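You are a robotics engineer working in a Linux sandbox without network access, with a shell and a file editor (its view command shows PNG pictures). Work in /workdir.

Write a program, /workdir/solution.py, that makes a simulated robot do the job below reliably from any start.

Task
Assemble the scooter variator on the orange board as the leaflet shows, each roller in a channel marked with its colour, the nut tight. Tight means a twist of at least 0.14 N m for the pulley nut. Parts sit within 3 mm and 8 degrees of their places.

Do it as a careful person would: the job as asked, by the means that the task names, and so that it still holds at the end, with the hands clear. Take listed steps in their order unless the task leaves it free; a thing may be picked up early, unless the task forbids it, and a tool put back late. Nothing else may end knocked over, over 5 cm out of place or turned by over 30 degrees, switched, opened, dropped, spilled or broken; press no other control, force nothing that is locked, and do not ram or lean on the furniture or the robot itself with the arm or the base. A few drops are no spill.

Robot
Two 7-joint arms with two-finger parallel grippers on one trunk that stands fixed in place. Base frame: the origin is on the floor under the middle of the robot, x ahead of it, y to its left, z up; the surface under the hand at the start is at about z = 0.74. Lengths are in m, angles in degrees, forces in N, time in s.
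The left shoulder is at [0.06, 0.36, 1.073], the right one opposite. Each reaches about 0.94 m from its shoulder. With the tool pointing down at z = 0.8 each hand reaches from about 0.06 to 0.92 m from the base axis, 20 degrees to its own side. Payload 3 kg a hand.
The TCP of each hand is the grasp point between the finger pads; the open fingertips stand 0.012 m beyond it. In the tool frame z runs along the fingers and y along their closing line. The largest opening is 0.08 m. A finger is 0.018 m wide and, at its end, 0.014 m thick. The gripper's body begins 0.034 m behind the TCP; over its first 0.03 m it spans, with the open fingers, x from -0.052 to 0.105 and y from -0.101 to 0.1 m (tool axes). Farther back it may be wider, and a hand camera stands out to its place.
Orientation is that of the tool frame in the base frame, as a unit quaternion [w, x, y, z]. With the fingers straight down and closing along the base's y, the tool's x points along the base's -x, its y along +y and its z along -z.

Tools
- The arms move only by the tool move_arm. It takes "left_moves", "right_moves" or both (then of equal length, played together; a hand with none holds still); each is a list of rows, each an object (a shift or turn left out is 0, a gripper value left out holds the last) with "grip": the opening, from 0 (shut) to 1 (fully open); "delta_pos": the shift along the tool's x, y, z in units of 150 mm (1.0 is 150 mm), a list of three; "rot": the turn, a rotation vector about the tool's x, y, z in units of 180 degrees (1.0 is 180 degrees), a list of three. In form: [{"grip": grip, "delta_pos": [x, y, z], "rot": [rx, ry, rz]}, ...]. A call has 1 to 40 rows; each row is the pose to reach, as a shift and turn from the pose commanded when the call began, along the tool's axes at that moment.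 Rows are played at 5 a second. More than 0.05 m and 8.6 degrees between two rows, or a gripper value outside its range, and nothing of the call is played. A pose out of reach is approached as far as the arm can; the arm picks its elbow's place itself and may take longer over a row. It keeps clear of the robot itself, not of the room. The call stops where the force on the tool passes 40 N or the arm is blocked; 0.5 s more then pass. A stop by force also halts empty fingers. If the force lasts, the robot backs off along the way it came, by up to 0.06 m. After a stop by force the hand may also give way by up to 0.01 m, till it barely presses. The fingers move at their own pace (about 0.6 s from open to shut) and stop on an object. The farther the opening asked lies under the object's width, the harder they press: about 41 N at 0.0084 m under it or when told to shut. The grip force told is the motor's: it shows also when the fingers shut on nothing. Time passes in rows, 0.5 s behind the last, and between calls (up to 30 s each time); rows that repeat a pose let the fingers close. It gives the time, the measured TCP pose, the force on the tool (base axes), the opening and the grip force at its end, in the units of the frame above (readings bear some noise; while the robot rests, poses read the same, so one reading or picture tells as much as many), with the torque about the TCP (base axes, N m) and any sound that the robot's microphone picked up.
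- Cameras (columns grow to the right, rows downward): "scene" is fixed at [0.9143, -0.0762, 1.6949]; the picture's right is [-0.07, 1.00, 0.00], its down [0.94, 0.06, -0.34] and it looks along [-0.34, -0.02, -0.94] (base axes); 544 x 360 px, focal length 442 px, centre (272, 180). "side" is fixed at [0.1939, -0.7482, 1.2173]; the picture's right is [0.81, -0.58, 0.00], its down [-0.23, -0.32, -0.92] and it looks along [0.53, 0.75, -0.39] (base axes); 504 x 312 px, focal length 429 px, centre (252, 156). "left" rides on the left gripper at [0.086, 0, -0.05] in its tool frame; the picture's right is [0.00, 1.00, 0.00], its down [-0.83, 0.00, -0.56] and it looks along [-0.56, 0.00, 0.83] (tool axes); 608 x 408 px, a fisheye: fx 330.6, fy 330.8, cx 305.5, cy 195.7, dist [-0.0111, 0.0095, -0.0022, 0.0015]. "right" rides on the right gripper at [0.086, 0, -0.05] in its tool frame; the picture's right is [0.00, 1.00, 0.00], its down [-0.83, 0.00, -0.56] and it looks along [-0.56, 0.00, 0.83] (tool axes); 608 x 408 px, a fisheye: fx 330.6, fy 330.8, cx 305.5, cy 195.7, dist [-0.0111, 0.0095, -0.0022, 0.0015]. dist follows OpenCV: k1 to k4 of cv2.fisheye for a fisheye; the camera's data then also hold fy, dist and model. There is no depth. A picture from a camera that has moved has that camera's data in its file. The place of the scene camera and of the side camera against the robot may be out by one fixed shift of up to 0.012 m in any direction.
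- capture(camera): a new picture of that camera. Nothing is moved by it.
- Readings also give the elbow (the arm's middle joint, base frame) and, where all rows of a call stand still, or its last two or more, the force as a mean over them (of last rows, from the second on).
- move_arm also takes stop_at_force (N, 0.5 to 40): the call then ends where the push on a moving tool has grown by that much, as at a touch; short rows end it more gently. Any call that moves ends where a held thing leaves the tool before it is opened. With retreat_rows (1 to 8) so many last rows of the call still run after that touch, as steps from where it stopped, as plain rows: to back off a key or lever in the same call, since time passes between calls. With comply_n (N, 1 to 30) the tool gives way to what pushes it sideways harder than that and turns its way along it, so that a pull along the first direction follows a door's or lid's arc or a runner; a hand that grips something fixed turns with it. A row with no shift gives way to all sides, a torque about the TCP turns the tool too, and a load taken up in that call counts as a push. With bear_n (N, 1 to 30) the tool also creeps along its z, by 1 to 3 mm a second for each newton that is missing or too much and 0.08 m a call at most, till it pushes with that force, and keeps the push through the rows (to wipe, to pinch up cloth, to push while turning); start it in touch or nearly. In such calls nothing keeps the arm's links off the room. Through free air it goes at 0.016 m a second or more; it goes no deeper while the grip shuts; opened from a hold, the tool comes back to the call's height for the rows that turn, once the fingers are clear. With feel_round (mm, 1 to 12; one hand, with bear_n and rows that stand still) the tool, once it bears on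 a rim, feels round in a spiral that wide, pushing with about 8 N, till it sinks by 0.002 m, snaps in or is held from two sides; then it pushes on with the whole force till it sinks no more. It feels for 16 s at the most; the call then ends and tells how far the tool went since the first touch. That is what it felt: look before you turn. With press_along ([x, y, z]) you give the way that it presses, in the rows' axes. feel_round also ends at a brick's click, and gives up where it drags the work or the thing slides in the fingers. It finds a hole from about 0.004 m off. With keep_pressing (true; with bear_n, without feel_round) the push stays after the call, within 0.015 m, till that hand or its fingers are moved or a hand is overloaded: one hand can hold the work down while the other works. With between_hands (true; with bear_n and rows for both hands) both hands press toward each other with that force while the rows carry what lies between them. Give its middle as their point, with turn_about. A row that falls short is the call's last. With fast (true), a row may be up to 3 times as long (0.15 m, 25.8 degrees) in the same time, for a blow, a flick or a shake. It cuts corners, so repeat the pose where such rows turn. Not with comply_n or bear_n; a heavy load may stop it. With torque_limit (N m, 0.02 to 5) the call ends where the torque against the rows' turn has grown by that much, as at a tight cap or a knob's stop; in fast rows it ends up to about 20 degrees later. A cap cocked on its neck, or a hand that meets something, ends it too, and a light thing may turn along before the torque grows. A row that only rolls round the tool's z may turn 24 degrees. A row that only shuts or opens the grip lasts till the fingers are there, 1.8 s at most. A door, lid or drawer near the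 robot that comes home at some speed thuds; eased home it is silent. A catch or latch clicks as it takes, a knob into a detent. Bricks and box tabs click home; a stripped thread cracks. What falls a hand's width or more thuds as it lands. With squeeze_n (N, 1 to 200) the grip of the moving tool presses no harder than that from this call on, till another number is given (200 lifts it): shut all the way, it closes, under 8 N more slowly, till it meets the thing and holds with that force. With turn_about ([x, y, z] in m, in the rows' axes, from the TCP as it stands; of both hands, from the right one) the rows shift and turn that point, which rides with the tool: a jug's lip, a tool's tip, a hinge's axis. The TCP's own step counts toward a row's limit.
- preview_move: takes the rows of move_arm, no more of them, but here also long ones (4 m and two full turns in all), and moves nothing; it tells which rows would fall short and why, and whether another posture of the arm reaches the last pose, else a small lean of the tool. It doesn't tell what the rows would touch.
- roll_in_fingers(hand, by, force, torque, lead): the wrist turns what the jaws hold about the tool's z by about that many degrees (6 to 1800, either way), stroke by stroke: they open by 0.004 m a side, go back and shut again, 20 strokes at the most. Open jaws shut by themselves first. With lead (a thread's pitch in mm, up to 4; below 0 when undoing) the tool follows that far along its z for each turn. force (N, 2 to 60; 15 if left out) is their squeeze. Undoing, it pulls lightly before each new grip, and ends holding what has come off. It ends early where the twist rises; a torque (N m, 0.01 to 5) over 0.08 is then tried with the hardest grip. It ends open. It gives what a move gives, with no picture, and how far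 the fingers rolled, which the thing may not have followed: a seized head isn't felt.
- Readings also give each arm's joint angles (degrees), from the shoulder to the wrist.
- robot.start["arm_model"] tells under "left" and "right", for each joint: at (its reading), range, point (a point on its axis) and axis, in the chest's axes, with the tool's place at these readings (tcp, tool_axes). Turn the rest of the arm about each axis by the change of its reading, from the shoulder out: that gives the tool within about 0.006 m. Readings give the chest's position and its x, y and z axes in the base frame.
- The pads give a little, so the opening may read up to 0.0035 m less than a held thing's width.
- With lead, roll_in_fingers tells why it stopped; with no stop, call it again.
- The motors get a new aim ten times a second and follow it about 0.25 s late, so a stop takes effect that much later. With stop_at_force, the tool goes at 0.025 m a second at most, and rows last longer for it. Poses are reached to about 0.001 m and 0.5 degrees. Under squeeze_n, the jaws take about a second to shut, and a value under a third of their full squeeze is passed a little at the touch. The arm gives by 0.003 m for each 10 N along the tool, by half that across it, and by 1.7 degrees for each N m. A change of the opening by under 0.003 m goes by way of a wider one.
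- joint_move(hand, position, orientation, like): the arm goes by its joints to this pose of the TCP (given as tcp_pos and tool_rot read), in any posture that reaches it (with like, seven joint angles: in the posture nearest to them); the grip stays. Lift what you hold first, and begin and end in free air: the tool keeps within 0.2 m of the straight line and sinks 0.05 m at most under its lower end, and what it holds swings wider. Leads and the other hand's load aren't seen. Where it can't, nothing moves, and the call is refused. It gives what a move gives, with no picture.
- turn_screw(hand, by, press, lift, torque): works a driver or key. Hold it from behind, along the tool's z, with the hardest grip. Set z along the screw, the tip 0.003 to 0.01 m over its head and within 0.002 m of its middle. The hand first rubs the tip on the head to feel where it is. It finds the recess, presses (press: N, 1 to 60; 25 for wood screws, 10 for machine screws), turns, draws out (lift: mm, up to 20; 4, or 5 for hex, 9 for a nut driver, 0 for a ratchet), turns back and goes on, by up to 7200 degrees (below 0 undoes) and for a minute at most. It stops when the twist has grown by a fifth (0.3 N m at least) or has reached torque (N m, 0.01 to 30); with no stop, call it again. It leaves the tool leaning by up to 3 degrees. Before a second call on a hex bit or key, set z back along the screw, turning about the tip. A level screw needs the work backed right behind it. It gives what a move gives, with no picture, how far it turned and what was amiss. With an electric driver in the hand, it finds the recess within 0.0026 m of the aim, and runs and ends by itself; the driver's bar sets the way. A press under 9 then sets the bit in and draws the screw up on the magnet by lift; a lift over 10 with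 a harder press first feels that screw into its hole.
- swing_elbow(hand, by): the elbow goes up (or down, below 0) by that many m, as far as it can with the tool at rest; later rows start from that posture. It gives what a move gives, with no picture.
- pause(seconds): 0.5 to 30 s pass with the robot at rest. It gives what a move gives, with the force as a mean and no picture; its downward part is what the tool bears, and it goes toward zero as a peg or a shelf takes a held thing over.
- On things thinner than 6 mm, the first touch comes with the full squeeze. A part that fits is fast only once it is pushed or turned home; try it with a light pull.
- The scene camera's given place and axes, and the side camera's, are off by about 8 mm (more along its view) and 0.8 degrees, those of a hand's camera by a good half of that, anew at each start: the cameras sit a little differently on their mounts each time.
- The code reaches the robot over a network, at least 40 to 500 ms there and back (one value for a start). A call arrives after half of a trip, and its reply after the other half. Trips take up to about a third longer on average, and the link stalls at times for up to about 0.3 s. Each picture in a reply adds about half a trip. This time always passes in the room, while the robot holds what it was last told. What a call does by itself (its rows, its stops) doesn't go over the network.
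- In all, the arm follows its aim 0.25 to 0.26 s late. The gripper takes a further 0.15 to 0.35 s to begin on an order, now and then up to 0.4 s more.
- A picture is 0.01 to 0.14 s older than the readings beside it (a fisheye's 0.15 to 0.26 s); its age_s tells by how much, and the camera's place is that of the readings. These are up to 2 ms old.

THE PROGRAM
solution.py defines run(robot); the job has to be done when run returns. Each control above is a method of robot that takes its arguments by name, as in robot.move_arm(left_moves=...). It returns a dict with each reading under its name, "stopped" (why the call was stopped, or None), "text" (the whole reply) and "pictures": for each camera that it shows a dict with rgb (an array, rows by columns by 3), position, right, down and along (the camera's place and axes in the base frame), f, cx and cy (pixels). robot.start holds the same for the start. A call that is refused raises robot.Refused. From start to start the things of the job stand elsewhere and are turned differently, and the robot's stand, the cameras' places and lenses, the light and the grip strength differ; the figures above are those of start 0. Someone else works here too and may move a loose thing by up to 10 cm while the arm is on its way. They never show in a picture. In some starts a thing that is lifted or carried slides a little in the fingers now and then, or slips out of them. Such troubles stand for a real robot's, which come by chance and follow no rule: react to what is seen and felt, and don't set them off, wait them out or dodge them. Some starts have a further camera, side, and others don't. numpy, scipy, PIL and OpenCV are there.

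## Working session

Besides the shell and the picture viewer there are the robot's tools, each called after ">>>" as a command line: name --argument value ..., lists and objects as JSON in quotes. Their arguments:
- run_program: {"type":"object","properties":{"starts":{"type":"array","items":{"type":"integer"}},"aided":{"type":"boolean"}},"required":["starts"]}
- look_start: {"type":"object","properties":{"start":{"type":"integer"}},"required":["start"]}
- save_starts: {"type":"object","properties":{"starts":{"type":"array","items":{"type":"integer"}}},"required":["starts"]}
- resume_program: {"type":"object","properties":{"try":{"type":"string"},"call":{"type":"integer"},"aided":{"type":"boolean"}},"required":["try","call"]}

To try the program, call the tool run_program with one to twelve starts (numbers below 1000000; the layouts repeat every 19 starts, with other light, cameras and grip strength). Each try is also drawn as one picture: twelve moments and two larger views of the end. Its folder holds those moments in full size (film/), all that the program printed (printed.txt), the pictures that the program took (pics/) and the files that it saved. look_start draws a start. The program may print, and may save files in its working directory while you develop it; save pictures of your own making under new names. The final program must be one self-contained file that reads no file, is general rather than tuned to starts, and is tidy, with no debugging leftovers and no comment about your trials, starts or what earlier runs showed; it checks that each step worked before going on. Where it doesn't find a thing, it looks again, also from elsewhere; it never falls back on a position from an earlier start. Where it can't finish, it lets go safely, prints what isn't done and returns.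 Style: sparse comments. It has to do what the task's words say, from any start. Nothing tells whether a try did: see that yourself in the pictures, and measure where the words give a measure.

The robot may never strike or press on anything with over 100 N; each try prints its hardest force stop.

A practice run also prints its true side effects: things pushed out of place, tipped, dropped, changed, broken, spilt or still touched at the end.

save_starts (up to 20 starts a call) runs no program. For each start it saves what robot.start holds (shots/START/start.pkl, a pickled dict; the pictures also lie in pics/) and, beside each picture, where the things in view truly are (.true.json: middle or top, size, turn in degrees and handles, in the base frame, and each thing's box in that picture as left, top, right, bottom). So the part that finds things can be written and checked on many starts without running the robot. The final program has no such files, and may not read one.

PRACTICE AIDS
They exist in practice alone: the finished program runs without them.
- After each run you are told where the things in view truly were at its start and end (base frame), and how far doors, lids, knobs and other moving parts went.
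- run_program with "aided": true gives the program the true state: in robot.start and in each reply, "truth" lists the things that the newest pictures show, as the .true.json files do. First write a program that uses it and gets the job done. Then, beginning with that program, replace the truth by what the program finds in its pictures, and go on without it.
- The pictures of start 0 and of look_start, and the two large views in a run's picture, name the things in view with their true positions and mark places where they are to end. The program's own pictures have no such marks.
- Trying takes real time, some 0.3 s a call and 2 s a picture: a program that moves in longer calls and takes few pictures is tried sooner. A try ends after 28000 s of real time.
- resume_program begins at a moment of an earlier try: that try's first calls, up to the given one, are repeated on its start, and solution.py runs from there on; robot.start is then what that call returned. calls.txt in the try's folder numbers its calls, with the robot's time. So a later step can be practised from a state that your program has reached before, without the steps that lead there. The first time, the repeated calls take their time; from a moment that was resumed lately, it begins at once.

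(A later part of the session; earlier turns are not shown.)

```bash
cd /workdir; ls dev; cat dev/build.sh; wc -l dev/src/*.py; cat dev/hook.py dev/drops2.py
```

```text
base0.py
build.sh
cal007.pkl
cal017.pkl
data.py
drops.py
drops2.py
ed.py
exp1.py
fits_close.pkl
fits_far.pkl
hook.py
land_021_start53.pkl
land_022_start62.pkl
land_022_start74.pkl
land_024_start78.pkl
land_024_start79.pkl
land_024_start85.pkl
land_024_start87.pkl
land_024_start89.pkl
land_025_start101.pkl
land_025_start104.pkl
land_025_start96.pkl
land_025_start97.pkl
land_025_start99.pkl
leaf0.pkl
leaf10.pkl
leaf12.pkl
leaf13.pkl
leaf14.pkl
leaf17.pkl
leaf18.pkl
leaf5.pkl
leaf7.pkl
lib.py
m1.py
m2.py
m3.py
m4.py
m5.py
m6.py
meas.py
mk.py
mkground.py
mont.py
nuttest.py
o1.txt
o2.txt
p.out
pts0.pkl
pts10.pkl
pts12.pkl
pts14.pkl
pts17.pkl
pts18.pkl
pts5.pkl
pts7.pkl
r1.pkl
r2.pkl
real0.pkl
real10.pkl
real12.pkl
real13.pkl
real14.pkl
real17.pkl
real18.pkl
real5.pkl
real7.pkl
run1.py
run2.py
run3.py
run4.py
sim1.py
spots.pkl
src
src_024
src_v1
t1.py
t10.py
t11.py
t12.py
t13.py
t2.py
t3.py
t4.py
t5.py
t6.py
t7.py
t8.py
t9.py
u1.py
u10.py
u11.py
u12.py
u2.py
u3.py
u4.py
u5.py
u6.py
u7.py
u8.py
u9.py
v1.py
v2.py
v3.py
v4.py
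v5.py
v6.py
v7.py
v8.py
v9.py
w1.py
w10.py
w2.py
w3.py
w4.py
w5.py
w6.py
w7.py
w8.py
w9.py
x1.py
x2.py
x3.py
y1.py
y2.py
y3.py
y4.py
z1.py
z1_0.txt
z2.py
z3.py
z4.py
z5.py
z6.py
z6_0.txt
#!/bin/bash
# usage: build.sh [extra dev files]
cd /workdir && cat dev/src/*.py > solution.py
for f in "$@"; do cat "dev/$f" >> solution.py; done
python3 -m py_compile solution.py && rm -rf __pycache__ && wc -l solution.py
   318 dev/src/1_geometry.py
   315 dev/src/2_vision.py
   128 dev/src/3_room.py
   219 dev/src/4_arm.py
   120 dev/src/5_parts.py
   148 dev/src/6_finding.py
   229 dev/src/7_plans.py
   317 dev/src/8_bench.py
   344 dev/src/9_job.py
  2138 total


# ================= DEV
import pickle, time, json, traceback, sys
NAMES={'yellow roller':YELLOW_ROLLER,'blue roller':BLUE_ROLLER,'drive sleeve':DRIVE_SLEEVE,'slide guide':SLIDE_GUIDE,'ramp plate':RAMP_PLATE,'thick washer':THICK_WASHER,'pulley nut':PULLEY_NUT}
SHAPES={id(PULLEY):'pulley',id(GUIDE):'guide',id(PLATE):'plate',id(NUT):'nut',id(BOARD):'board',id(ROLLER):'roller',id(SLEEVE):'sleeve',id(WASHER):'washer'}
np.set_printoptions(precision=1,suppress=True,linewidth=170)
cv2.setNumThreads(1)
VIEWS=[]; SPY=[None]; JOB=[None]
LOGF=open('log.txt','w')
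def log(*a): print(*a,file=LOGF,flush=True)
def pp(T): return f"{np.round(T[:3,3]*1000,1)} r{np.round(np.degrees(rotation_vector(T[:3,:3])),1)}"
def vn(views): return ','.join(str(getattr(v,'n','?')) for v in views[-4:])
def stamp(): return f"#{SPY[0].n} t={SPY[0].t:.0f} cpu={time.process_time():.0f}"
def true_near(place):
    T=[t for t in (SPY[0].truth or []) if 'centre' in t]
    if not T: return ''
    t=min(T,key=lambda t:np.linalg.norm(np.array(t['centre'])-place))
    return f"<{t['name']} {(np.array(t['centre'])-place)*1000} tilt {t.get('tilt')}>"
class Spy:
    def __init__(s,r): s._r=r; s.start=r.start; s.Refused=r.Refused; s.n=0; s.t=0; s.truth=r.start.get('truth'); SPY[0]=s
    def __getattr__(s,k):
        f=getattr(s._r,k)
        def g(**kw):
            try: r=f(**kw)
            except s.Refused as e:
                log('  REFUSED',k,e); raise
            s.n+=1; s.t=r.get('time') or s.t; s.last=r
            if 'truth' in r: s.truth=r['truth']
            h='left' if 'left_moves' in kw or kw.get('hand')=='left' else 'right'
            if k=='roll_in_fingers': log(f'  #{s.n} roll lead={kw["lead"]:.2f} rolled={r.get("fingers rolled")} z={r[h+"_tcp_pos"][2]*1000:.1f} gap={r[h+"_finger_gap"]} {r["stopped"]}')
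            elif r.get('stopped') or 'bear_n' in kw or k=='joint_move': log(f'  #{s.n} {k} stopped={str(r["stopped"])[:60]} F={r.get(h+"_contact_force")} gap={r.get(h+"_finger_gap")} at {r.get(h+"_tcp_pos")}')
            if 'out of reach' in r.get('text',''): log('  REACH',[l for l in r['text'].split('\n') if 'reach' in l],r[h+'_joint angles'])
            return r
        return g
def wrap(owner,name,after=None,before=None):
    f=getattr(owner,name) if owner else globals()[name]
    def g(*a,**k):
        if before: before(*a,**k)
        r=f(*a,**k)
        if after: after(r,*a,**k)
        return r
    if owner: setattr(owner,name,g)
    else: globals()[name]=g
def _look(v,s):
    VIEWS.append(dict(pic=f'{SPY[0].n+1:03d}_{s.side}.png',f=v.focal,c=v.centre,dist=v.dist,tool=v.tool,gap=s.gap,side=s.side,mount=v.mount.copy(),truth=SPY[0].truth,
        pulley=JOB[0].pulley,board=JOB[0].board,loose=[(p.kind.name,p.pose) for p in JOB[0].loose],filled=[q.filled for q in JOB[0].seats],seats=[q.pose for q in JOB[0].seats],load=s.load and (s.load.kind.name,s.load.pose))); v.n=len(VIEWS)-1
    if v.n%10==0: pickle.dump(VIEWS,open('views.pkl','wb'))
wrap(Arm,'look',_look)
def _refine(f,shape,start,views,*a,**k):
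    c=sys._getframe(2).f_code.co_name
    if c in('check_load','refit_pulley','refit','survey'): log(f'  {c} v{vn(views)} q={f.quality:.2f} n={f.count} d={pp(inverse(start)@f.pose)}')
wrap(None,'refine',_refine)
def _best(f,shape,poses,views,*a,**k):
    c=sys._getframe(2).f_code.co_name
    if c in('is_seated','check_load'): log(f'  {c} {SHAPES.get(id(shape))} v{vn(views)} q={f.quality:.2f} n={f.count} local={(inverse(JOB[0].pulley)@f.pose)[:3,3]*1000} d={distance(f.pose,poses[0])*1000:.1f} {true_near(f.pose[:3,3])}')
wrap(None,'best_fit',_best)
wrap(None,'recognise',lambda r,place,views,others,kinds,support=None,**k: log(f'  recognise {place[:2]*1000} v{vn(views)} {k.get("tilted","")} -> {r[0] and r[0].kind.name} q={r[1]:.2f} {true_near(r[0].place if r[0] else place)}'))
wrap(None,'find_pulley',lambda f,views,*a,**k: log(f'  find_pulley v{vn(views)} q={f.quality:.2f} n={f.count} {pp(f.pose)}'))
wrap(None,'calibrate',lambda r,*a: log(f'  calibrate err={r[2]:.2f} doubt={r[3]*1000:.2f} mount {pp(inverse(NOMINAL_MOUNT)@r[0])} pulley {pp(r[1])}'))
wrap(None,'make_seats',lambda r,c: log('  channels',c))
wrap(None,'find_board',lambda r,*c: log(f'  board q={r.quality:.2f}',pp(r.pose)))
wrap(Bench,'add',lambda r,s,p: log(f'  ADD {p.kind.name} {pp(p.pose)} {"" if p in s.loose else "REJECTED"}'))
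wrap(Bench,'search',lambda r,s,*a: log(f'SEARCHED {stamp()} missing',{k.name:n for k,n in s.missing().items()}))
for n in('survey','find_pulley_again','inspect'): wrap(Bench,n,before=lambda s,*a,n=n: log(n.upper(),stamp()))
wrap(Bench,'look_around',before=lambda s,p,*a: log('LOOK_AROUND',stamp(),p*1000))
def _plan(p): return f'{p.part.kind.name} {p.arm.side} at {p.part.place*1000} cost {p.cost:.1f} width {p.width*1000:.1f} open {p.opening*1000:.1f} lean {lean(p.part.pose@p.grip):.0f} twist {p.arm.twist(p.part.pose@p.grip):.0f}'
wrap(Job,'choose',lambda p,*a: log('CHOOSE',stamp(),_plan(p)))
wrap(Job,'hover',lambda p,*a: log('  hover',_plan(p),true_near(p.part.place)))
wrap(Job,'take',lambda r,s,p: log(f'  took gap {p.arm.gap*1000:.1f} load {p.arm.load.pose[:3,3]*1000}'))
wrap(Job,'put',before=lambda s,arm,seat,goal: log('PUT',stamp(),seat.kind.name,goal[:3,3]*1000))
wrap(Job,'corner',lambda p,s,part,arms,gives=GIVES,pinching=False: log('  corner',stamp(),gives,pinching,apply(inverse(s.pulley),part.place)*1000,p and (p.arm.side,round(p.room*1000,1),inverse(p.grip)[:3,3]*1000),true_near(part.place)))
wrap(Job,'stage',before=lambda s,arm: log('STAGE',stamp(),arm.load.kind.name))
def _let(s,arm,*a):
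    if arm.load: log(f'  let_go at local {(inverse(s.pulley)@arm.pose@arm.load.pose)[:3,3]*1000} gap {arm.gap*1000:.1f}')
wrap(Job,'let_go',before=_let)
_align=Arm.align
def align(s,T,**k):
    n=s.robot.n; _align(s,T,**k); log(f"  align {s.robot.n-n} err {(inverse(T)@s.pose)[:3,3]*1000}")
Arm.align=align
_init=Trouble.__init__
def init(s,m,place=None):
    _init(s,m,place)
    if 'clear view' in m: return log('  noview')
    NT[0]+=1; log('TROUBLE',stamp(),m,None if place is None else place*1000)
    if 'out of reach' in m: log('   ',SPY[0].last.get('text','')[:900].replace('\n',' | '))
NT=[0]; CAP_T,CAP_N=1700,9
_adv=Job.advance
def advance(s,*a):
    if SPY[0].t>CAP_T or NT[0]>=CAP_N: raise Stuck('DEV CAP')
    _adv(s,*a)
Job.advance=advance
wrap(None,'background',lambda g,*a: np.savez_compressed('ground.npz',g=g))
Trouble.__init__=init
wrap(Job,'__init__',lambda r,s,*a: JOB.__setitem__(0,s))
_assemble=Job.assemble
def assemble(s):
    try: _assemble(s)
    except Exception:
        log(traceback.format_exc()); raise
Job.assemble=assemble
_run=run
def run(robot):
    try: _run(Spy(robot))
    finally:
        log('END',stamp()); pickle.dump(VIEWS,open('views.pkl','wb'))

CAP_T,CAP_N=2000,18
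DROP={'n':0}
def _drop(s,arm,seats):
    r=DROP.setdefault('r',np.random.default_rng(int(abs(s.arms[0].robot.start['pictures']['scene']['rgb'].astype(int).sum()))))
    seat=seats[r.integers(len(seats))]; load=arm.load; DROP['n']+=1
    p=(s.pulley@seat.pose)[:3,3]+s.pulley[:3,:3]@seat.pose[:3,2]*r.choice([-1,1])*r.uniform(.002,.009)+r.uniform(.028,.055)*Z+r.normal(0,.004,3)*(1,1,0)
    t=shifted(arm.aim,p-(arm.aim@load.pose)[:3,3])
    if not arm.regrip:
        _,goal,_=delivery(arm,load.kind,inverse(load.pose),arm.gap,s.pulley,[seat],s.terrain())
        if goal is not None: t=s.pulley@goal@inverse(load.pose); t=shifted(t,p-(t@load.pose)[:3,3])
    t=shifted(t,max(0,.004-s.terrain().clearance(t,arm.gap+.008,2,load))*Z)
    s.travel(arm,t); arm.call('pause',seconds=2)
    log('FORCED DROP',stamp(),load.kind.name,(inverse(s.pulley)@arm.pose@load.pose)[:3,3]*1000)
    arm.load=None; arm.grip(arm.gap+.008); arm.load=load; arm.regrip=False; arm.grip(0)
_deliver=Job.deliver
def deliver(s,arm,seats):
    n=sum(q.filled for q in s.seats)
    if arm.load.kind is seats[0].kind and (n>=1 and DROP['n']<2 or 3<=n<6 and DROP['n']<2*n-1): _drop(s,arm,seats)
    _deliver(s,arm,seats)
Job.deliver=deliver
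_adv2=Job.advance
def advance2(s,seats,*a):
    if seats and seats[0].kind is DRIVE_SLEEVE: raise Stuck('DEV DONE')
    _adv2(s,seats,*a)
Job.advance=advance2
def _after(r,s,place,seats):
    k=seats[0].kind
    log('  AFTER',stamp(),'missing',{k.name:n for k,n in s.missing().items()},[((apply(inverse(s.pulley),np.array(t['centre']))*1000).round().tolist(),t.get('tilt')) for t in SPY[0].truth or [] if NAMES.get(t['name']) is k])
wrap(Bench,'look_around',_after)
```

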